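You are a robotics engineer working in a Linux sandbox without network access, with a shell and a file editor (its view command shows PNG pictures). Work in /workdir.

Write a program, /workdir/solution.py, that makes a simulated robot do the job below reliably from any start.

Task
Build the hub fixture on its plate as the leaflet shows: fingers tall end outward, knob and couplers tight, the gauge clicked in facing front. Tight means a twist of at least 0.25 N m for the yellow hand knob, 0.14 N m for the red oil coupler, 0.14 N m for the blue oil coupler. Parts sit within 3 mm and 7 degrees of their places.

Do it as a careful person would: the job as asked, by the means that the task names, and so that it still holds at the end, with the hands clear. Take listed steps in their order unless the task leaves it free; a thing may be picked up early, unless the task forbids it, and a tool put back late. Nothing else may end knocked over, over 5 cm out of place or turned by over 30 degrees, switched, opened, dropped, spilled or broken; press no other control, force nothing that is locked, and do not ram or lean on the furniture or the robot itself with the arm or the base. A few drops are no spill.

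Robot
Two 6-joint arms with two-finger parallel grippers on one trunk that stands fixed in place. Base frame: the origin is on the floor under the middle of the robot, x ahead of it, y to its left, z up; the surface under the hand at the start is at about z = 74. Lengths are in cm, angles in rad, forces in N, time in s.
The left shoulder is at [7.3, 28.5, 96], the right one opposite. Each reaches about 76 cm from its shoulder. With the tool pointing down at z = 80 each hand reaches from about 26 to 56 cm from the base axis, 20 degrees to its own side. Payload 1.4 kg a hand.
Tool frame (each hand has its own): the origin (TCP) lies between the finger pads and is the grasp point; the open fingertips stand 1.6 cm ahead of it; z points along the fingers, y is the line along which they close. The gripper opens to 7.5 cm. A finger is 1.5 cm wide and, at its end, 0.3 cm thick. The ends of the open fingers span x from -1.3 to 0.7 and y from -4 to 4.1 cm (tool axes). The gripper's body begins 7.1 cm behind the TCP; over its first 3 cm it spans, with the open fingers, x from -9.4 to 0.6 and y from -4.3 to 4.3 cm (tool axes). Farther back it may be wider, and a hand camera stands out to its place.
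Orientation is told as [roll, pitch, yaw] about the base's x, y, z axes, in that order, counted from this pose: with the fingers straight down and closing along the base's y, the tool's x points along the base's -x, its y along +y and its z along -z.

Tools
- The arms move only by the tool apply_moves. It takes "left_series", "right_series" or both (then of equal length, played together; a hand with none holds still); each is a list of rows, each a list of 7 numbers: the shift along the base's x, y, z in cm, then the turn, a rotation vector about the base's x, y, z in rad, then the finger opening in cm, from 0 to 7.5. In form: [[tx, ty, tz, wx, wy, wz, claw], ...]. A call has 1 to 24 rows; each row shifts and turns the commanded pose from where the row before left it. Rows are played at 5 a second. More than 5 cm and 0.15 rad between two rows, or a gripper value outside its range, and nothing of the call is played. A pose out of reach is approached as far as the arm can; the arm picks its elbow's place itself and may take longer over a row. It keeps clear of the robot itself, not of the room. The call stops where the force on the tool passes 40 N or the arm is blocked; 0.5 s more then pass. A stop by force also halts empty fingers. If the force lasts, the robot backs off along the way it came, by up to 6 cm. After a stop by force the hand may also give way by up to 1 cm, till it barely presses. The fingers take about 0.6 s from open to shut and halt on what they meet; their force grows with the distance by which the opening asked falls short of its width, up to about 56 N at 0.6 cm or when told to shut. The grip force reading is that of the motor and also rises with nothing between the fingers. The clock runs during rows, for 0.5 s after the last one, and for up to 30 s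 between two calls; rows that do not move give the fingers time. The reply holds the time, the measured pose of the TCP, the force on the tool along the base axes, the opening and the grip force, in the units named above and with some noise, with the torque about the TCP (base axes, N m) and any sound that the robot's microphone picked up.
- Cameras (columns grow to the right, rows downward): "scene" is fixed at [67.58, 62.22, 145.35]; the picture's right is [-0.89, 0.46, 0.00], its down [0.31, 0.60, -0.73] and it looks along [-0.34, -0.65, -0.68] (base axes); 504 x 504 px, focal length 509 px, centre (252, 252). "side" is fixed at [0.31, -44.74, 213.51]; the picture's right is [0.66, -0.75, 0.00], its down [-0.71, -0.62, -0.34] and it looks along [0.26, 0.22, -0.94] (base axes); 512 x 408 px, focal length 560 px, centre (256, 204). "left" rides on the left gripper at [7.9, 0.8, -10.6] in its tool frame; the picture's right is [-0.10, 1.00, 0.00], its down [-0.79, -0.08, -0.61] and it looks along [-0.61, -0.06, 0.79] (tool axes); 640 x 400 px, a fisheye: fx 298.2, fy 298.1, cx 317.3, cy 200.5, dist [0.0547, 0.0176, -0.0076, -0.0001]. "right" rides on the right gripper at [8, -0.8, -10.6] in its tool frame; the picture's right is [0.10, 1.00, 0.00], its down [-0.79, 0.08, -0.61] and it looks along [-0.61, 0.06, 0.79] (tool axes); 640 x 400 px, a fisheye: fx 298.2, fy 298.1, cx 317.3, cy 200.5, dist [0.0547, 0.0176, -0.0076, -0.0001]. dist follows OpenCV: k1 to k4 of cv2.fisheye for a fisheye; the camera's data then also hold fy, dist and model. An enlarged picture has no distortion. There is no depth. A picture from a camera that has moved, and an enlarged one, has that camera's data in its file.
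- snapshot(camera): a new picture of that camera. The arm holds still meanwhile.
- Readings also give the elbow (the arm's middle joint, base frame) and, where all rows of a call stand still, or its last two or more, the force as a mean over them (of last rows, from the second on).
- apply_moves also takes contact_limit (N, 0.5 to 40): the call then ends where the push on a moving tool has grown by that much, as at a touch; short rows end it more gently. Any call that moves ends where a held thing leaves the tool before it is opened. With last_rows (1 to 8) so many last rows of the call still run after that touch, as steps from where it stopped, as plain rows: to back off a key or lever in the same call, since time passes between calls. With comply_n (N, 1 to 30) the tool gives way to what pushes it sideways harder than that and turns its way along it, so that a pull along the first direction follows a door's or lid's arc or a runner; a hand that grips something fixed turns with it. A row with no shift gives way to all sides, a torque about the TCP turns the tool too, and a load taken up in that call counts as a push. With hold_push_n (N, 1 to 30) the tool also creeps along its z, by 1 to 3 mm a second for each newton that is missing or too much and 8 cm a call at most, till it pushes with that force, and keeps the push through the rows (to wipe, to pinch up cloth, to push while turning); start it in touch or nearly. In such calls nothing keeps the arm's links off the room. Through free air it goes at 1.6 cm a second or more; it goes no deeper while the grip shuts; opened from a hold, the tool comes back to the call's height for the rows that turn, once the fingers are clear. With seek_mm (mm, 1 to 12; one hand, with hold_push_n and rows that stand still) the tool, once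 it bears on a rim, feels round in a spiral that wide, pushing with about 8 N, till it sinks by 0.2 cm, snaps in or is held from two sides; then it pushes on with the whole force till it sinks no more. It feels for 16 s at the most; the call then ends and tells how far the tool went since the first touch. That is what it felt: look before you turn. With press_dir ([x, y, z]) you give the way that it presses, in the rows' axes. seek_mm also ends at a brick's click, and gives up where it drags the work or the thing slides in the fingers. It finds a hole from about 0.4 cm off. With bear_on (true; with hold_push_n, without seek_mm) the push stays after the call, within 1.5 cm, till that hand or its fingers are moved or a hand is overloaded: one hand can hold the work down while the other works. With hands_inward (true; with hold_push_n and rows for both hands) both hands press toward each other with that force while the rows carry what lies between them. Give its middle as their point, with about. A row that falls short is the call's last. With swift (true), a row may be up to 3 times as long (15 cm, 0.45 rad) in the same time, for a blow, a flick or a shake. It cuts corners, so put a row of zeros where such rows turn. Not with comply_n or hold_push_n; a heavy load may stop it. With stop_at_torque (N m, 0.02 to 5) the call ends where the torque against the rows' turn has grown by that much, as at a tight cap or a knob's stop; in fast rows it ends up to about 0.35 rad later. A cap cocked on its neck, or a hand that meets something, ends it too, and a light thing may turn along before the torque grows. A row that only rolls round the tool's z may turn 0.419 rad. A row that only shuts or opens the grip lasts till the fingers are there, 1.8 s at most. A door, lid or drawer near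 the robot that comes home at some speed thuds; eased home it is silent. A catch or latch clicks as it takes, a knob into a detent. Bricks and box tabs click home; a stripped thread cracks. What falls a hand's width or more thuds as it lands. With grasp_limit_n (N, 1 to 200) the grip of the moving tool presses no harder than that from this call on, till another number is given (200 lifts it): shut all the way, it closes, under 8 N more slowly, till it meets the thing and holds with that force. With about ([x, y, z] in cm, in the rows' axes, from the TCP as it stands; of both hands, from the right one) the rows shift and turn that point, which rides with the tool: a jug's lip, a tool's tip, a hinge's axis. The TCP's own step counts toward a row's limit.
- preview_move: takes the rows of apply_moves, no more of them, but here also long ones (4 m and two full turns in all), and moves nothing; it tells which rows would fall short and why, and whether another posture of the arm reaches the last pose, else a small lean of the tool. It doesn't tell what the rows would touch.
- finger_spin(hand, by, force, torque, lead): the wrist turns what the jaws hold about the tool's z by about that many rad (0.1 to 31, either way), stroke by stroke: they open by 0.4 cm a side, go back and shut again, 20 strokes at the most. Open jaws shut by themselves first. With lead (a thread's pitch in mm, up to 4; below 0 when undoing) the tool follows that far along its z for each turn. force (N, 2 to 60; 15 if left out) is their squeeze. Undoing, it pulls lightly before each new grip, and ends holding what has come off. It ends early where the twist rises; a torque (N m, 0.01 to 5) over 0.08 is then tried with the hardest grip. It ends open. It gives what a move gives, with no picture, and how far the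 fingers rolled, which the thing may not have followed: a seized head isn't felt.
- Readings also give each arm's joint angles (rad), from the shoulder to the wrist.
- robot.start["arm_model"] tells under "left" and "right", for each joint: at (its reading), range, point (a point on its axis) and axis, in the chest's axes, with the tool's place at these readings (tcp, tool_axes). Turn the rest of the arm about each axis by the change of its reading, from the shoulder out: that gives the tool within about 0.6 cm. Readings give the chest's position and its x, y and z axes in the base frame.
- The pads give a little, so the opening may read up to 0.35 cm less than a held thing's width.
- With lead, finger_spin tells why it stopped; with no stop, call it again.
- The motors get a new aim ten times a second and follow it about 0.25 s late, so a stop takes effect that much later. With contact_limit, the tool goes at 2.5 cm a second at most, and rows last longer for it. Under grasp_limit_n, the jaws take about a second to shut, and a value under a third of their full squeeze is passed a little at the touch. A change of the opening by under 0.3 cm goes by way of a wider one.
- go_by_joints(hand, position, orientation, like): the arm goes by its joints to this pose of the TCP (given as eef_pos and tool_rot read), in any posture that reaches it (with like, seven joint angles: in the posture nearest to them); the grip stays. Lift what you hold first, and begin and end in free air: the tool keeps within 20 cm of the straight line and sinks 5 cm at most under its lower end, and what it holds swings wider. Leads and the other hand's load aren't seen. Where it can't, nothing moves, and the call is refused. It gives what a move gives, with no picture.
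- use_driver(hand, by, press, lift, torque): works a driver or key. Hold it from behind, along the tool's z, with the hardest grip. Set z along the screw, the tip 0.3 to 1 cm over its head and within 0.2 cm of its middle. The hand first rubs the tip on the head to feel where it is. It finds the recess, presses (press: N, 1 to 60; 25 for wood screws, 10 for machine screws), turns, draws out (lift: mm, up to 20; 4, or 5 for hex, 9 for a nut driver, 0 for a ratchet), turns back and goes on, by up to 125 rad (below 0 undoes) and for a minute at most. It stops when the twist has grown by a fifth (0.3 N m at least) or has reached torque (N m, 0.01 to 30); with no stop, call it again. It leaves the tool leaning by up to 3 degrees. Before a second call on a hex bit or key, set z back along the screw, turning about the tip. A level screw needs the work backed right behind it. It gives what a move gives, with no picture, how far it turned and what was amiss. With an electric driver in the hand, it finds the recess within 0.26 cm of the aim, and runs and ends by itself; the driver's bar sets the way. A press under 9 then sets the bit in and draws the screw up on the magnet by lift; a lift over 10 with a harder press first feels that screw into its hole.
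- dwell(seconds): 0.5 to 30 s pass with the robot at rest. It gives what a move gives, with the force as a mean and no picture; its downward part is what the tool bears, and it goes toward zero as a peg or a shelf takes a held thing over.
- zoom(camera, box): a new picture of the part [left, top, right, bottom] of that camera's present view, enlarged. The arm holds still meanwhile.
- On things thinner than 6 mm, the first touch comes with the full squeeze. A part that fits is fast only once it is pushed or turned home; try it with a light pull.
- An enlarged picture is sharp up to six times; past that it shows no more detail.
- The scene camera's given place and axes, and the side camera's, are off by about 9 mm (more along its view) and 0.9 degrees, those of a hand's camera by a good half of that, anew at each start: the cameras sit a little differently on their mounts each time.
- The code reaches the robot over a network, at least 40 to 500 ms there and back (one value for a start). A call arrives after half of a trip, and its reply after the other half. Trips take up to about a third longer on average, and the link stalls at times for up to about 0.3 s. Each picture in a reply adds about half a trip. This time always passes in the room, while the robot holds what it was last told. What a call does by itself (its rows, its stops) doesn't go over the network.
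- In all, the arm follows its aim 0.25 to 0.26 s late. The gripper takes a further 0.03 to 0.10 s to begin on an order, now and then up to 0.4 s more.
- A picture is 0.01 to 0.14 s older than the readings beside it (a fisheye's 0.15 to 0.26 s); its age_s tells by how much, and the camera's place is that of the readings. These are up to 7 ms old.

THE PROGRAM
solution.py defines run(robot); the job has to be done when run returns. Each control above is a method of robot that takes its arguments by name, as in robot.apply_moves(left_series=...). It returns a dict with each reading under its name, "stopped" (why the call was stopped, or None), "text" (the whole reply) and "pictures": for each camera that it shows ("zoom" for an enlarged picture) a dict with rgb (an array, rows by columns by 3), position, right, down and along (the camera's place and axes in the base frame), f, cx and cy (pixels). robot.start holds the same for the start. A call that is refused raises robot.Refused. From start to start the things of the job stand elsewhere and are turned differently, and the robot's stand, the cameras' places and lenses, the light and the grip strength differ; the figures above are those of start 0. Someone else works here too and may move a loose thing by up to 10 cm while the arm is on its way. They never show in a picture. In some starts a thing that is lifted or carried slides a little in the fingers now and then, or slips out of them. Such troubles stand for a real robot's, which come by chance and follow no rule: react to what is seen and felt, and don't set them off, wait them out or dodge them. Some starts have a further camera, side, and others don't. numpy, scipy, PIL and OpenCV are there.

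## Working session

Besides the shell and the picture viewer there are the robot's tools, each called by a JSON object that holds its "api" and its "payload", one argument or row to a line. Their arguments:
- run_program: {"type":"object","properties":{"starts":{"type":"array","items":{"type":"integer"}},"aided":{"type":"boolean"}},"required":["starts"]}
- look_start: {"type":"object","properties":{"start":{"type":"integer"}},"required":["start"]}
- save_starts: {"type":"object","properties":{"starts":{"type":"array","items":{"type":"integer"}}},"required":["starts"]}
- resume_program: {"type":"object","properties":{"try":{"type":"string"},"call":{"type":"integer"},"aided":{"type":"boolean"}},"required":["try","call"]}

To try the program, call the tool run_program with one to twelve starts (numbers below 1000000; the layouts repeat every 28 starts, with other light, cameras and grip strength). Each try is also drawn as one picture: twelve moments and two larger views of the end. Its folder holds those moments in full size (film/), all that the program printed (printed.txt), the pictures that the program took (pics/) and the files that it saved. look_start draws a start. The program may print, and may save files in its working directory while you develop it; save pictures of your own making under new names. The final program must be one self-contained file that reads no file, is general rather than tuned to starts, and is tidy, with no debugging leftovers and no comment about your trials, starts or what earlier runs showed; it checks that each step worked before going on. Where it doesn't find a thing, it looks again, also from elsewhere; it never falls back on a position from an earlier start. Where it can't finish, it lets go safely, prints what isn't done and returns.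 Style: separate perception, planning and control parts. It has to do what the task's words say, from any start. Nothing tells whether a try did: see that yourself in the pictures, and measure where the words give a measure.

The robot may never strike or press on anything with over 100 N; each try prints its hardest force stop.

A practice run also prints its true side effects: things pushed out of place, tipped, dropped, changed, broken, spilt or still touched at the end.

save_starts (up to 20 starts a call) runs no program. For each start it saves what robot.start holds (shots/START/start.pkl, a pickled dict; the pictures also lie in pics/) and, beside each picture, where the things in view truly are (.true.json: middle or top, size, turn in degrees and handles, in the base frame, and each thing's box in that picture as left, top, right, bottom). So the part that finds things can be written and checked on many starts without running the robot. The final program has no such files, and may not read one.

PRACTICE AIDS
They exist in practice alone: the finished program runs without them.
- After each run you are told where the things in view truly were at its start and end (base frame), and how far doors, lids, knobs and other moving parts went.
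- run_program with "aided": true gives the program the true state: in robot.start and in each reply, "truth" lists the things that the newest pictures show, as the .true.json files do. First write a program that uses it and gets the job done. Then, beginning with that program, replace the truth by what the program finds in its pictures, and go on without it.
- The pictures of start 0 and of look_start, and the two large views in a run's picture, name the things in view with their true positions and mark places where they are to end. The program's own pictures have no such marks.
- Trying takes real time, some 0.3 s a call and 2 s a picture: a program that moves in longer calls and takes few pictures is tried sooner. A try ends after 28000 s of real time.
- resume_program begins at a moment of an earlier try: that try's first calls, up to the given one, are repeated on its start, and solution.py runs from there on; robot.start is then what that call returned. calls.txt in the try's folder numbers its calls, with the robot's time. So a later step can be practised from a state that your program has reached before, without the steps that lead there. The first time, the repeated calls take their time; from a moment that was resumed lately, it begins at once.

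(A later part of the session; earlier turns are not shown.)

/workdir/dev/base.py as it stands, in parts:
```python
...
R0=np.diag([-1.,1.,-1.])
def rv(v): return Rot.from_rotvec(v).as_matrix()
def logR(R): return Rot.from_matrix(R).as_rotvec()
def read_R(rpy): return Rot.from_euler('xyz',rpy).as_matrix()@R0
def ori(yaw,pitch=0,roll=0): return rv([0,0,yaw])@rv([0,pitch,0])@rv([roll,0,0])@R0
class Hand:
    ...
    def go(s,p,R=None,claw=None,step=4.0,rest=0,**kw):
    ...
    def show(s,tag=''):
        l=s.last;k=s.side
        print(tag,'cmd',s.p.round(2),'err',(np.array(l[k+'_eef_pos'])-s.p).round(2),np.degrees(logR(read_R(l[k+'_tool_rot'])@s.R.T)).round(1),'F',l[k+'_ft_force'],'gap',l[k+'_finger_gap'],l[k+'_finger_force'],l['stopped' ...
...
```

```bash
cd /workdir; cut -c1-1500 runs/004_start0/printed.txt | head -45; ls runs/004_start0 runs/004_start0/pics | head -20
```

```text
/workdir/runs/004_start0 ['.link', 'solution.py', 'printed.txt', 'pics'] 2

 cmd [ 44. -12.  90.] err [ 0.15 -0.07  0.31] [ 0.8 -0.4  0.2] F [-6.8, -3.7, -1.5] gap 7.53 0.1 None
time 4.081529855728149
{'stopped': None, 'text': 'taken', 'taken': '', 'truth': [{'name': 'steel dowel', 'centre': [28.8, 6.6, 75.4], 'size': [1.2, 1.2, 2.8], 'yaw': -17.0, 'tilt': 0, 'foot_top_z': [74.0, 76.8]}, {'name': 'brass stop pin', 'centre': [45.6, -33.4, 75.8], 'size': [1.4, 1.4, 3.7], 'yaw': -6.0, 'tilt': 0, 'foot_top_z': [74.0, 77.6]}, {'name': 'steel dowel', 'centre': [22.0, -18.0, 75.4], 'size': [1.2, 1.2, 2.8], 'yaw': -93.0, 'tilt': 0, 'foot_top_z': [74.0, 76.8]}, {'name': 'brass stop pin', 'centre': [30.8, -23.5, 75.8], 'size': [1.4, 1.4, 3.7], 'yaw': 180.0, 'tilt': 0, 'foot_top_z': [74.0, 77.6]}, {'name': 'grey fixture body', 'centre': [48.6, 5.1, 75.6], 'size': [13.6, 13.6, 3.2], 'yaw': -166.0, 'tilt':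 0, 'foot_top_z': [74.0, 77.2]}, {'name': 'rest finger', 'centre': [34.0, -31.8, 75.7], 'size': [3.1, 1.2, 3.4], 'yaw': 1.0, 'tilt': 0, 'foot_top_z': [74.0, 77.4]}, {'name': 'rest finger', 'centre': [33.2, -36.9, 75.7], 'size': [3.1, 1.2, 3.4], 'yaw': -18.0, 'tilt': 0, 'foot_top_z': [74.0, 77.4]}, {'name': 'rest finger', 'centre': [39.8, -36.3, 75.7], 'size': [3.1, 1.2, 3.4], 'yaw': 3.0, 'tilt': 0, 'foot_top_z': [74.0, 77.4]}, {'name': 'rest finger', 'centre': [40.5, -43.6, 75.7], 'size': [3.1, 1.2, 3.4], 'yaw': -32.0, 'tilt': 0, 'foot_top_z': [74.0, 77.4]}, {'name': 'rest finger', 'centre': [55.4, -23.9, 75.7], 'size': [3.1, 1.2, 3.4], 'yaw': -10.0, 'tilt': 0, 'foot_top_z': [74.0, 77.4]}, {'name': 'rest finger', 'centre': [50.1, -37.9, 75.7], 'size': [3.1, 1.2, 3.4], 'yaw': -26.0, 't
 cmd [ 48. -12.  92.] err [-2.08  0.7  -1.89] [  1.3 -27.   -0.2] F [-7.3, -2.2, -3.0] gap 7.53 0.1 None
time 7.753404140472412
 cmd [ 44. -20.  86.] err [-3.47  0.12 -2.03] [-16.7 -15.5   0.7] F [1.2, 0.8, 1.0] gap 7.53 0.0 None
time 10.799005031585693
 cmd [ 26. -32.  88.] err [-3.01 -0.07 -1.73] [-23.1  -1.9   0.9] F [0.8, 0.5, -0.2] gap 7.53 0.0 None
time 13.717570304870605
 cmd [ 38. -34.  82.] err [-3.56  0.13 -1.72] [ -0.1 -23.3  -0.4] F [-1.2, 1.7, 1.5] gap 7.53 0.1 None
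time 16.90239644050598
ax0 cmd [ 38.1 -34.   82. ] err [-3.45  0.05 -1.71] [ -0.2 -23.4  -0.2] F [-1.8, 0.6, -0.8] gap 7.53 0.0 None
ax0 cmd [ 38.2 -34.   82. ] err [-3.4   0.05 -1.69] [ -0.1 -23.5  -0.2] F [-0.9, 0.4, 0.8] gap 7.53 0.1 None
ax0 cmd [ 38.3 -34.   82. ] err [-3.49  0.05 -1.69] [ -0.1 -23.5  -0.2] F [-2.1, -0.1, -0.3] gap 7.53 0.1 None
ax0 cmd [ 38.4 -34.   82. ] err [-3.37  0.02 -1.65] [ -0.2 -23.6  -0.2] F [-2.2, 0.7, -0.3] gap 7.53 0.2 None
ax0 cmd [ 38.5 -34.   82. ] err [-3.38  0.02 -1.7 ] [ -0.1 -23.6  -0.1] F [-1.7, 0.5, 0.5] gap 7.53 0.1 None
ax0 cmd [ 38.4 -34.   82. ] err [-3.28  0.01 -1.69] [ -0.1 -23.6  -0.2] F [-0.9, 0.5, 0.0] gap 7.53 0.1 None
ax0 cmd [ 38.3 -34.   82. ] err [-3.18  0.01 -1.69] [ -0.1 -23.6  -0.2] F [-1.3, -0.1, -0.1] gap 7.53 0.0 None
ax0 cmd [ 38.2 -34.   82. ] err [-3.09 -0.02 -1.68] [ -0.2 -23.6  -0.1] F [1.7, -0.4, 0.6] gap 7.53 0.1 None
ax0 cmd [ 38.1 -34.   82. ] err [-3.01 -0.01 -1.67] [ -0.2 -23.6  -0.1] F [2.5, -0.7, -0.7] gap 7.53 0.0 None
ax0 cmd [ 38. -34.  82.] err [-3.02  0.02 -1.72] [ -0.2 -23.4  -0.2] F [1.8, -0.7, -1.4] gap 7.53 0.1 None
ax0 cmd [ 37.9 -34.   82. ] err [-3.08  0.01 -1.81] [ -0.1 -23.2  -0.1] F [1.5, 0.1, -1.0] gap 7.53 0.1 None
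ax0 cmd [ 37.8 -34.   82. ] err [-3.17  0.02 -1.87] [ -0.1 -23.   -0.1] F [1.6, 0.9, 0.6] gap 7.53 0.1 None
ax1 cmd [ 37.8 -33.9  82. ] err [-3.34  0.   -1.96] [ -0.1 -22.8  -0. ] F [2.9, -0.7, -0.8] gap 7.53 0.0 None
ax1 cmd [ 37.8 -33.8  82. ] err [-3.34 -0.08 -1.97] [ -0.1 -22.8  -0. ] F [2.0, -0.2, 0.1] gap 7.53 0.0 None
ax1 cmd [ 37.8 -33.7  82. ] err [-3.36 -0.1  -1.97] [ -0.1 -22.8   0.1] F [0.3, -0.3, -0.8] gap 7.53 0.1 None
ax1 cmd [ 37.8 -33.6  82. ] err [-3.36 -0.18 -1.97] [ -0.1 -22.8   0.1] F [1.6, -0.7, -0.3] gap 7.53 0.0 None
ax1 cmd [ 37.8 -33.5  82. ] err [-3.35 -0.12 -1.95] [  0.  -22.8   0.2] F [1.3, -0.9, -1.6] gap 7.53 0.0 None
ax1 cmd [ 37.8 -33.6  82. ] err [-3.36 -0.07 -1.95] [  0.  -22.8   0.2] F [1.2, -0.6, -1.5] gap 7.53 0.0 None
ax1 cmd [ 37.8 -33.7  82. ] err [-3.38 -0.01 -1.97] [  0.  -22.8   0.1] F [1.4, 0.5, -0.4] gap 7.53 0.2 None
ax1 cmd [ 37.8 -33.8  82. ] err [-3.4   0.02 -1.98] [  0.  -22.8   0. ] F [-0.2, -0.5, -0.3] gap 7.53 0.1 None
ax1 cmd [ 37.8 -33.9  82. ] err [-3.39  0.09 -1.96] [  0.  -22.8   0. ] F [1.2, 0.2, -1.3] gap 7.53 0.2 None
ax1 cmd [ 37.8 -34.   82. ] err [-3.4   0.07 -1.96] [ -0.1 -22.8  -0. ] F [1.5, 1.2, -0.3] gap 7.53 0.0 None
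ax1 cmd [ 37.8 -34.1  82. ] err [-3.42  0.03 -1.96] [ -0.1 -22.8  -0.1] F [0.1, 0.0, -0.4] gap 7.53 0.0 None
ax1 cmd [ 37.8 -34.2  82. ] err [-3.41  0.03 -1.97] [ -0.1 -22.8  -0.1] F [0.5, 1.0, -0.5] gap 7.53 0.0 None
ax2 cmd [ 37.8 -34.2  82.1] err [-3.4   0.02 -2.04] [ -0.1 -22.8  -0.1] F [1.4, -0.3, -2.0] gap 7.53 0.1 None
ax2 cmd [ 37.8 -34.2  82.2] err [-3.45  0.   -2.14] [ -0.1 -22.7  -0.1] F [0.9, 0.7, -1.3] gap 7.53 0.1 None
ax2 cmd [ 37.8 -34.2  82.3] err [-3.48  0.   -2.14] [ -0.2 -22.8  -0.2] F [0.6, 1.0, -1.5] gap 7.53 0.1 None
ax2 cmd [ 37.8 -34.2  82.4] err [-3.52  0.02 -2.16] [ -0.1 -22.7  -0.1] F [0.5, 0.8, -1.8] gap 7.53 0.0 None
ax2 cmd [ 37.8 -34.2  82.5] err [-3.58  0.01 -2.26] [ -0.1 -22.5  -0.1] F [1.4, 0.6, -2.2] gap 7.53 0.1 None
ax2 cmd [ 37.8 -34.2  82.4] err [-3.58  0.   -2.15] [ -0.1 -22.6  -0.1] F [-0.2, 0.3, -1.2] gap 7.53 0.0 None
ax2 cmd [ 37.8 -34.2  82.3] err [-3.58  0.   -2.06] [ -0.1 -22.6  -0.1] F [0.7, 0.6, -1.6] gap 7.53 0.0 None
ax2 cmd [ 37.8 -34.2  82.2] err [-3.57  0.03 -1.96] [ -0.1 -22.6  -0.1] F [0.4, -0.5, -1.2] gap 7.53 0.1 None
runs/004_start0:
calls.txt
film
film.png
log.pkl
pics
printed.txt
solution.py

runs/004_start0/pics:
000_left.json
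000_left.png
000_right.json
000_right.png
000_scene.json
000_scene.png
000_side.json
000_side.png
003_right.json
003_right.png
```

```bash
cd /workdir; ls runs/004_start0/pics/*.png | xargs -n1 basename | tr '\n' ' '; cat > w/tile.py <<'E'
import sys,cv2,numpy as np
# tile.py out cols size flip files...
out,cols,size,flip=sys.argv[1],int(sys.argv[2]),int(sys.argv[3]),int(sys.argv[4]);ims=[]
for f in sys.argv[5:]:
    a=cv2.imread(f)
    if flip: a=np.ascontiguousarray(a[::-1,::-1])
    s=size/max(a.shape[:2]);a=cv2.resize(a,None,fx=s,fy=s,interpolation=cv2.INTER_AREA if s<1 else cv2.INTER_CUBIC)
    cv2.putText(a,f.split('/')[-1][:-4],(4,16),0,0.55,(0,255,255),1);ims.append(a)
h=max(a.shape[0] for a in ims);w=max(a.shape[1] for a in ims)
ims=[cv2.copyMakeBorder(a,0,h-a.shape[0],0,w-a.shape[1],0) for a in ims]
while len(ims)%cols: ims.append(np.zeros_like(ims[0]))
cv2.imwrite(out,np.vstack([np.hstack(ims[k:k+cols]) for k in range(0,len(ims),cols)]))
E
python3 w/tile.py w/a.png 3 640 1 $(ls runs/004_start0/pics/*zoom.png | head -6); python3 w/tile.py w/b.png 3 640 1 $(ls runs/004_start0/pics/*zoom.png | tail -5) $(ls runs/004_start0/pics/*right.png | tail -1)
```

```text
000_left.png 000_right.png 000_scene.png 000_side.png 003_right.png 004_zoom.png 005_right.png 008_right.png 009_zoom.png 011_right.png 012_zoom.png 014_right.png 015_zoom.png 018_right.png 019_zoom.png 062_right.png 063_zoom.png 068_left.png 069_zoom.png 071_left.png 072_zoom.png 074_left.png 075_zoom.png 078_left.png 079_zoom.png 081_left.png 082_zoom.png 
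```

View /workdir/w/a.png

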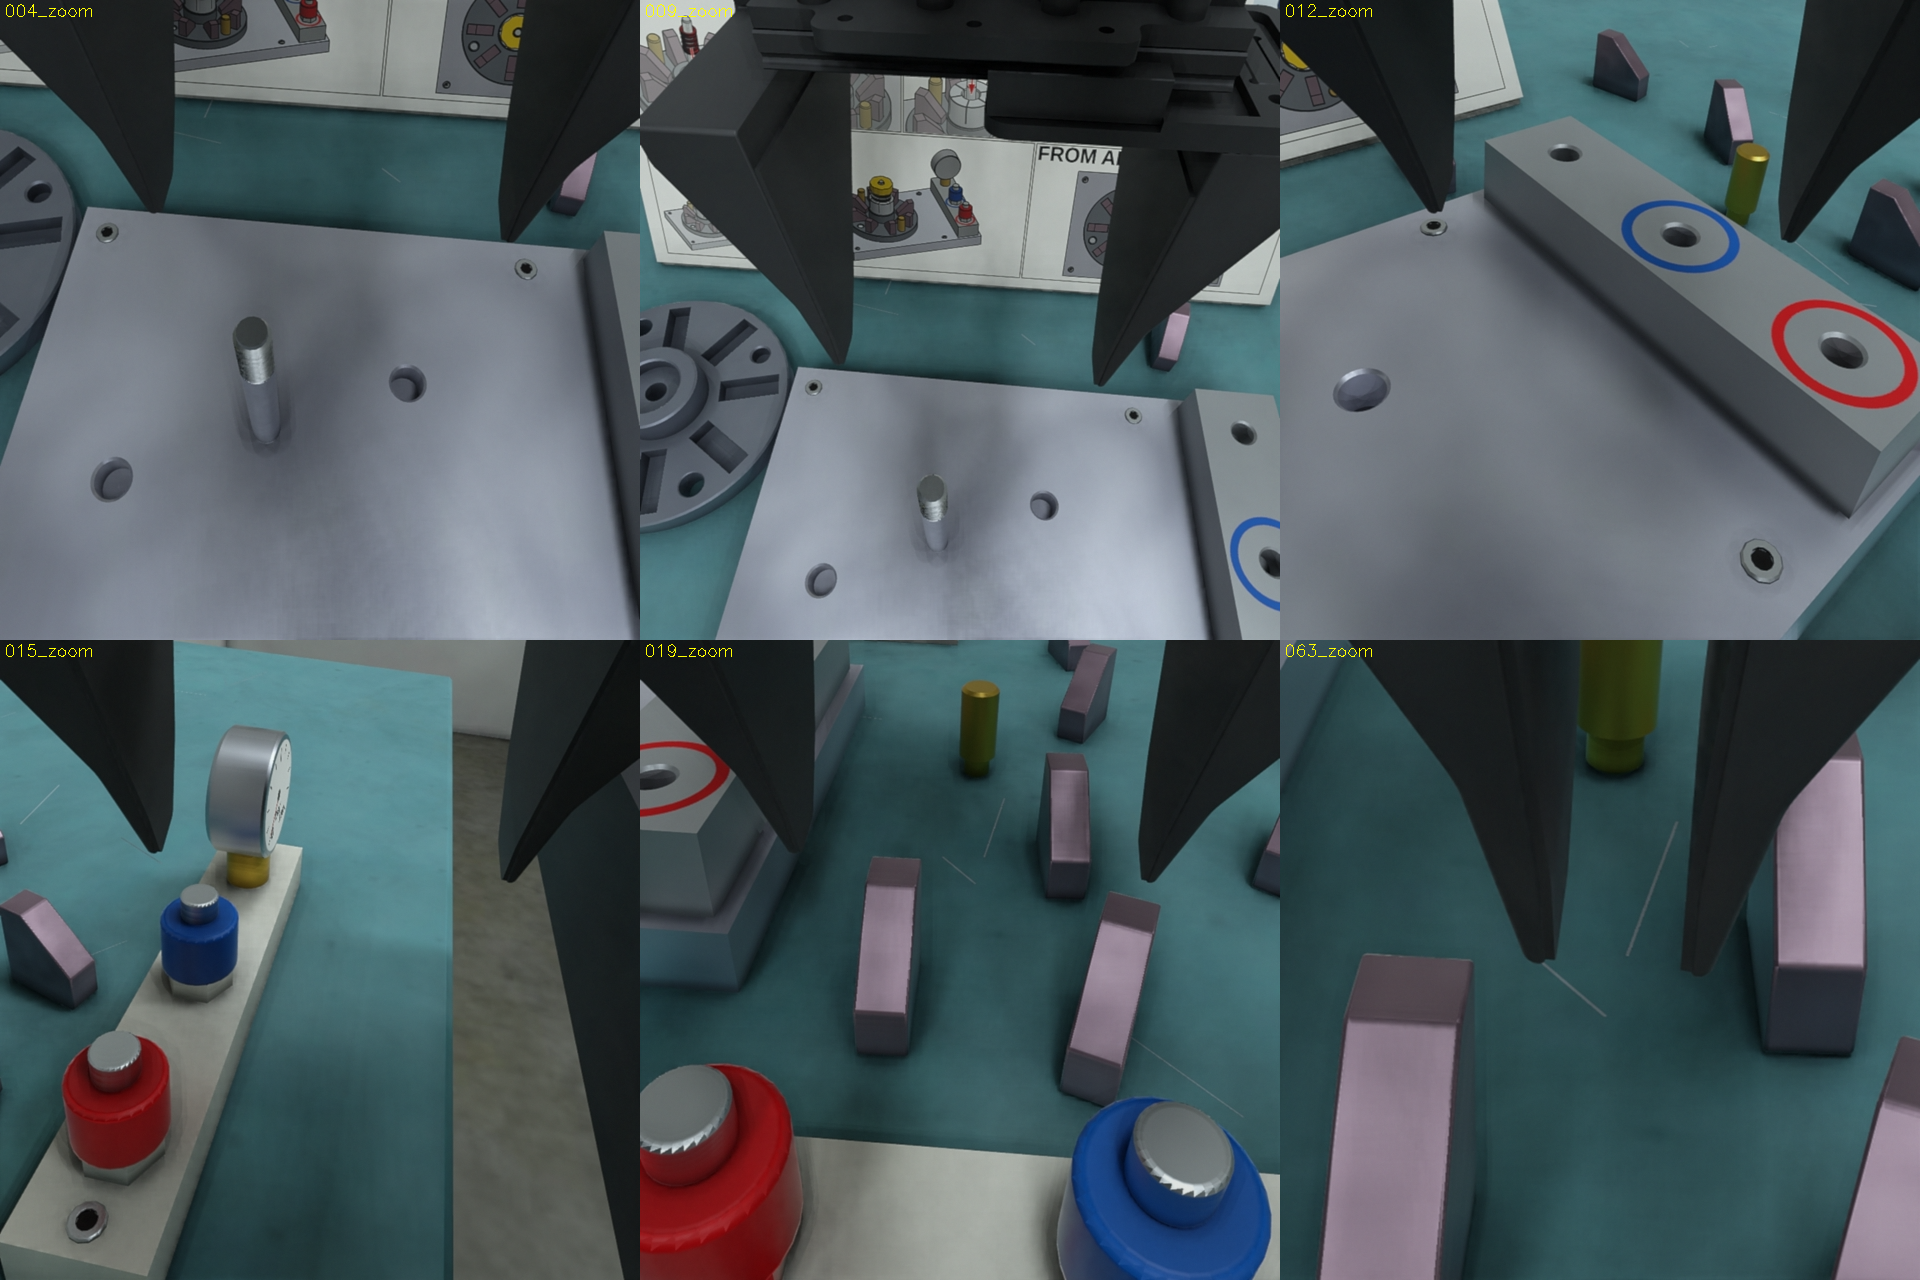

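View /workdir/w/b.png

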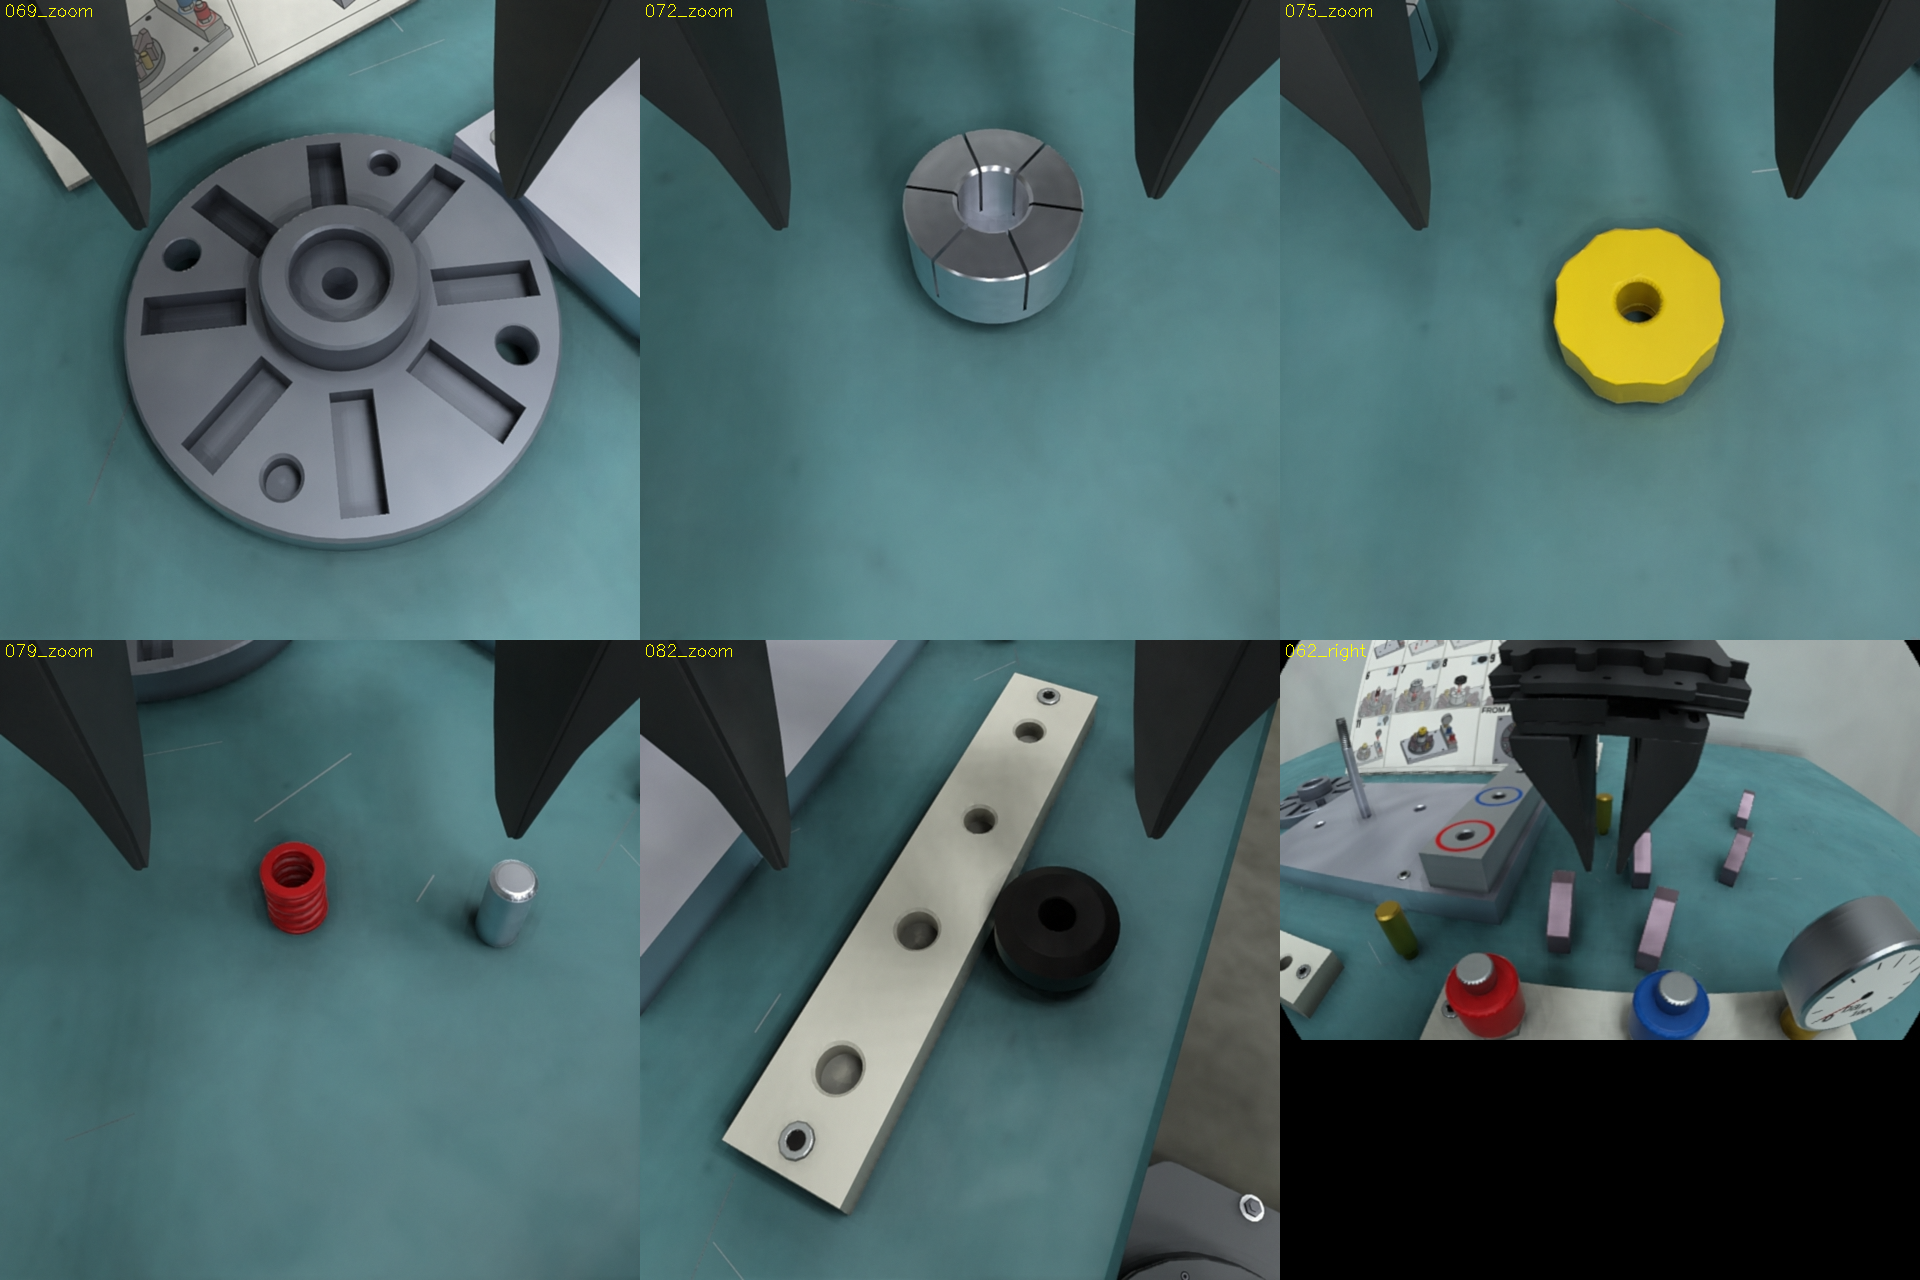

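```bash
cd /workdir; cat >> dev/base.py <<'E'
LIM=np.array([[-2.58309,3.01942],[-1.53589,2.05949],[0.03491,3.05433],[-1.53589,1.53589],[0.03491,3.10669],[-2.05949,2.05949]])
def Rx(a): c,s=np.cos(a),np.sin(a);return np.array([[1,0,0],[0,c,-s],[0,s,c]])
def Ry(a): c,s=np.cos(a),np.sin(a);return np.array([[c,0,s],[0,1,0],[-s,0,c]])
def Rz(a): c,s=np.cos(a),np.sin(a);return np.array([[c,-s,0],[s,c,0],[0,0,1]])
WT=np.array([4.4,0,16.7]);L4=7.4
def fk(side,q,WT=WT,L4=L4):
    m=1 if side=='right' else -1
    A=Rz(m*q[0]);p=np.array([6,-30*m,96.])+A@[2,0,0]
    A=A@Ry(q[1]);p=p+A@[0,0,26.4]
    A=A@Ry(q[2]);p=p+A@[-6,0,24.5]
    A=A@Ry(q[3]-np.pi);p=p+A@[0,0,-L4]
    R=A@Rx(-m*(q[4]-np.pi/2))@Rz(-m*q[5])@R0
    return p+R@WT,R
def ik(side,p,R):
    m=1 if side=='right' else -1
    w=p-R@WT-[6,-30*m,96];psi=np.arctan2(w[1],w[0])
    a,b,c=Rot.from_matrix(Rz(-psi)@R@R0).as_euler('YXZ')
    r=np.hypot(w[0],w[1])-2+L4*np.sin(a);z=w[2]+L4*np.cos(a)
    l2=np.hypot(24.5,6);k=(r*r+z*z-26.4**2-l2**2)/(2*26.4*l2)
    if abs(k)>1: return None,-1
    e=np.arccos(k);q2=np.arctan2(r,z)-np.arctan2(l2*np.sin(e),26.4+l2*np.cos(e));q3=e+np.arctan2(6,24.5)
    q=np.array([m*psi,q2,q3,a+np.pi-q2-q3,np.pi/2-m*b,-m*c])
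    return q,min((q-LIM[:,0]).min(),(LIM[:,1]-q).min(),e-0.2)
E
cat > w/t.py <<'E'
import sys;sys.path.insert(0,'dev')
from base import *
from scipy.optimize import least_squares
D=[]
for i in range(28):
    s=pickle.load(open(f'shots/{i}/start.pkl','rb'))
    for k in ('left','right'):
        a=s['arm_model'][k];q=np.delete(a['at'],2);D.append((k,q,np.array(a['tcp'])+[0,0,96],np.array(a['tool_axes']).T))
log=pickle.load(open('runs/004_start0/log.pkl','rb'))
D2=[(k,np.delete(l[k+'_joint angles'],2),np.array(l[k+'_eef_pos']),read_R(l[k+'_tool_rot']),p) for k,l,p in log]
f=lambda x:np.concatenate([fk(d[0],d[1],x[:3],x[3])[0]-d[2] for d in D+D2[2:8]])
r=least_squares(f,[4.4,0,16.7,7.4]);print(r.x,np.abs(r.fun).max())
for d in D[:4]+D2[::2]:
    p,R=fk(d[0],d[1],r.x[:3],r.x[3]);print((p-d[2]).round(3),logR(R@d[3].T).round(4),(ik(d[0],d[2],d[3])[0]-d[1]).round(3), end=' ')
    if len(d)>4:
        c=d[4];print((d[3].T@(c['position']-d[2])).round(3),(d[3].T@c['along']).round(4))
    else: print()
for i in range(6):
    s=pickle.load(open(f'shots/{i}/start.pkl','rb'))
    for k in ('left','right'):
        c=s['pictures'][k];R=read_R(s[k+'_tool_rot']);print(k,(R.T@(c['position']-s[k+'_eef_pos'])).round(3),(R.T@c['along']).round(4),(R.T@c['right']).round(4),c['f'],c['fy'],c['cx'],c['cy'],c['dist'])
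for k,l,p in log[:4]: print({a:b for a,b in p.items() if a!='rgb'})
E
python3 w/t.py
```

```text
[ 4.40090976e+00 -4.02068625e-04  1.66114637e+01  7.41918898e+00] 0.03626486061839174
[-0.003  0.001 -0.005] [0.0001 0.     0.0001] [-0.     0.001 -0.004  0.003 -0.    -0.   ] 
[-0.002  0.004 -0.004] [-0.0001 -0.      0.0001] [-0.     0.    -0.003  0.003 -0.    -0.   ] 
[-0.003 -0.003 -0.003] [-0.      0.0001  0.0001] [-0.     0.001 -0.004  0.003  0.    -0.   ] 
[ 0.003 -0.004 -0.006] [-0.0001  0.0001 -0.    ] [ 0.     0.    -0.003  0.003 -0.    -0.   ] 
[ 0.027 -0.048  0.026] [ 0.0008 -0.0005 -0.001 ] [ 0.001  0.001 -0.003  0.003  0.001  0.   ] [  7.978  -0.737 -10.777] [-0.61    0.0619  0.79  ]
[0.033 0.036 0.011] [ 0.0003 -0.0008  0.    ] [-0.001 -0.001  0.     0.002 -0.    -0.   ] [  8.053  -0.752 -10.639] [-0.6071  0.0601  0.7924]
[ 0.004 -0.035  0.008] [-0.0012 -0.0001 -0.0012] [ 0.001 -0.001 -0.     0.002 -0.001  0.   ] [  7.926  -0.781 -10.679] [-0.6088  0.0606  0.791 ]
[ 0.004  0.032 -0.013] [ 0.0009  0.0006 -0.0002] [ 0.001 -0.002 -0.002  0.004  0.001  0.001] [  7.959  -0.822 -10.714] [-0.6082  0.0589  0.7916]
[ 0.06  -0.014  0.006] [ 0.0002 -0.0012 -0.0005] [ 0.    -0.004  0.001  0.004  0.    -0.   ] [  7.965  -0.791 -10.686] [-0.6093  0.0614  0.7905]
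[-0.02  -0.005 -0.007] [0.0005 0.0013 0.0013] [ 0.    -0.004  0.001  0.001  0.001  0.002] [  7.991  -0.766 -10.717] [-0.6079  0.0622  0.7916]
[ 0.027 -0.034  0.058] [-0.0011 -0.0012 -0.    ] [-0.    -0.001  0.003  0.     0.    -0.   ] [  7.928   0.716 -10.483] [-0.6092 -0.0583  0.7908]
[ 0.021  0.039 -0.029] [0.0002 0.0004 0.001 ] [ 0.001 -0.003  0.001  0.001 -0.    -0.   ] [  7.943   0.786 -10.473] [-0.6086 -0.057   0.7913]
[-0.031 -0.006 -0.06 ] [ 0.0015  0.0008 -0.    ] [-0.001 -0.002 -0.002  0.003 -0.001 -0.001] [  8.028   0.726 -10.47 ] [-0.6083 -0.0571  0.7917]
[-0.003  0.     0.007] [0.0011 0.0002 0.001 ] [-0.    -0.002 -0.     0.001 -0.001 -0.001] [  7.931   0.709 -10.478] [-0.608  -0.059   0.7917]
[-0.017  0.007  0.009] [ 0.0006 -0.0008  0.    ] [-0.001 -0.    -0.002  0.002 -0.001 -0.001] [  7.94    0.726 -10.455] [-0.6085 -0.0586  0.7915]
left [  7.959   0.726 -10.458] [-0.6084 -0.0582  0.7915] [-0.0972  0.9953 -0.0016] 298.2 298.1 317.3 200.5 [ 0.0547  0.0176 -0.0076 -0.0001]
right [  8.057  -0.753 -10.698] [-0.6094  0.0614  0.7905] [ 0.0986  0.9952 -0.0014] 298.2 298.1 317.3 200.5 [ 0.0547  0.0176 -0.0076 -0.0001]
left [  7.91    0.83  -10.502] [-0.6089 -0.0617  0.7907] [-0.0995  0.9951  0.001 ] 298.2 298.1 317.3 200.5 [ 0.0547  0.0176 -0.0076 -0.0001]
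right [  7.877  -0.841 -10.66 ] [-0.6104  0.0595  0.7898] [ 9.640e-02  9.953e-01 -5.000e-04] 298.2 298.1 317.3 200.5 [ 0.0547  0.0176 -0.0076 -0.0001]
left [  7.946   0.759 -10.48 ] [-0.6105 -0.0593  0.7898] [-9.700e-02  9.953e-01 -3.000e-04] 298.2 298.1 317.3 200.5 [ 0.0547  0.0176 -0.0076 -0.0001]
right [  8.04   -0.812 -10.677] [-0.6103  0.0609  0.7899] [ 0.0983  0.9951 -0.001 ] 298.2 298.1 317.3 200.5 [ 0.0547  0.0176 -0.0076 -0.0001]
left [  7.971   0.772 -10.452] [-0.6103 -0.0606  0.7898] [-0.0975  0.9953  0.0011] 298.2 298.1 317.3 200.5 [ 0.0547  0.0176 -0.0076 -0.0001]
right [  8.041  -0.785 -10.697] [-0.6103  0.0599  0.7899] [9.870e-02 9.951e-01 9.000e-04] 298.2 298.1 317.3 200.5 [ 0.0547  0.0176 -0.0076 -0.0001]
left [  7.988   0.77  -10.426] [-0.6112 -0.0596  0.7891] [-0.0997  0.995  -0.0022] 298.2 298.1 317.3 200.5 [ 0.0547  0.0176 -0.0076 -0.0001]
right [  8.024  -0.731 -10.701] [-0.6099  0.0599  0.7903] [ 0.096   0.9954 -0.0014] 298.2 298.1 317.3 200.5 [ 0.0547  0.0176 -0.0076 -0.0001]
left [  7.797   0.784 -10.266] [-0.6104 -0.0598  0.7897] [-9.710e-02  9.952e-01  3.000e-04] 298.2 298.1 317.3 200.5 [ 0.0547  0.0176 -0.0076 -0.0001]
right [  7.882  -0.795 -10.671] [-0.6108  0.0604  0.7894] [ 9.790e-02  9.952e-01 -2.000e-04] 298.2 298.1 317.3 200.5 [ 0.0547  0.0176 -0.0076 -0.0001]
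{'position': array([ 36.1 , -12.99, 101.02]), 'right': array([-0.1023,  0.9946,  0.0153]), 'down': array([0.7817, 0.0709, 0.6196]), 'along': array([ 0.6152,  0.0754, -0.7848]), 'f': 298.2, 'cx': 317.3, 'cy': 200.5, 'fy': 298.1, 'dist': array([ 0.0547,  0.0176, -0.0076, -0.0001]), 'model': 'fisheye', 'age_s': 0.225}
{'position': array([ 36.11, -12.99, 101.03]), 'right': array([-0.1025,  0.9946,  0.0158]), 'down': array([0.7809, 0.0706, 0.6207]), 'along': array([ 0.6162,  0.0759, -0.784 ]), 'f': 678.9, 'cx': 312.0, 'cy': 489.2, 'age_s': 0.222}
{'position': array([ 38.17, -12.32, 100.95]), 'right': array([-0.1008,  0.9946,  0.0257]), 'down': array([0.8052, 0.0664, 0.5894]), 'along': array([ 0.5845,  0.0801, -0.8075]), 'f': 298.2, 'cx': 317.3, 'cy': 200.5, 'fy': 298.1, 'dist': array([ 0.0547,  0.0176, -0.0076, -0.0001]), 'model': 'fisheye', 'age_s': 0.231}
{'position': array([ 38.23, -12.31, 101.01]), 'right': array([-0.1007,  0.9946,  0.0267]), 'down': array([0.8027, 0.0653, 0.5929]), 'along': array([ 0.5879,  0.0811, -0.8049]), 'f': 499.7, 'cx': 313.5, 'cy': 321.0, 'age_s': 0.241}
```

```bash
cd /workdir; sed -i 's/^WT=np.array(\[4.4,0,16.7\]);L4=7.4/WT=np.array([4.4,0,16.61]);L4=7.42/' dev/base.py; cat >> dev/base.py <<'E'
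def path_ok(side,p0,Ra,p1,Rb,m=0.03):
    w=logR(Rb@Ra.T)
    return all(ik(side,p0+(p1-p0)*t,rv(w*t)@Ra)[1]>m for t in np.linspace(0.1,1,10))
E
cat > dev/e2.py <<'E'
def run(robot):
    t0=time.time();print('begin',t0)
    rng=np.random.default_rng(int(abs(robot.start['right_eef_pos'][1])*100))
    L=Hand(robot,'left');H=Hand(robot,'right')
    body=[t for t in robot.start['truth'] if 'body' in t['name']][0]['centre']
    plate=np.array([body[0]-6,body[1]-19,75.])
    log=[]
    def shot(h,boxes):
        r=robot.snapshot(camera=h.side)
        log.append((h.side,h.last,r['pictures'][h.side],h.p,h.R))
        for b in boxes:
            r=robot.zoom(camera=h.side,box=b);log.append((h.side,h.last,r['pictures']['zoom'],h.p,h.R))
    L.go([28,40,96],ori(0))
    for h in (H,L):
        n=0
        while n<22:
            p=np.array([rng.uniform(25,plate[0]+10),plate[1]+rng.uniform(-28,28),rng.uniform(88,97)])
            R=ori(rng.uniform(-2.5,2.5),rng.uniform(-0.6,0.3),rng.uniform(-0.2,0.2))
            if abs(p[1]-(40 if h is H else -42))<30: continue
            if (p-R@[9,0,8])[0]>plate[0]+16 or (p+R@[9,0,-10])[0]>plate[0]+16: continue
            c=R.T@(plate-(p+R@[8,0,-10.6]));a=c@[-0.61,0,0.79];u=c[1]/a;v=c@[-0.79,0,-0.61]/a
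            if not(a>0 and abs(u)<0.9 and -0.55<v<(-0.1 if abs(u)<0.6 else 0.3)): continue
            if ik(h.side,p,R)[1]<0.08 or not path_ok(h.side,h.p,h.R,p,R): continue
            h.go(p,R,rest=2);h.show();n+=1
            shot(h,[[120,0,520,400]] if n%4==0 else [])
        if h is H:
            for p in ([30,-42,96],):
                h.go(h.p,ori(0.5));h.go(p,ori(0));h.show()
    pickle.dump(log,open('log.pkl','wb'));print('end',time.time(),time.time()-t0)
E
cat dev/base.py dev/e2.py > solution.py
```

```text
(no output)
```

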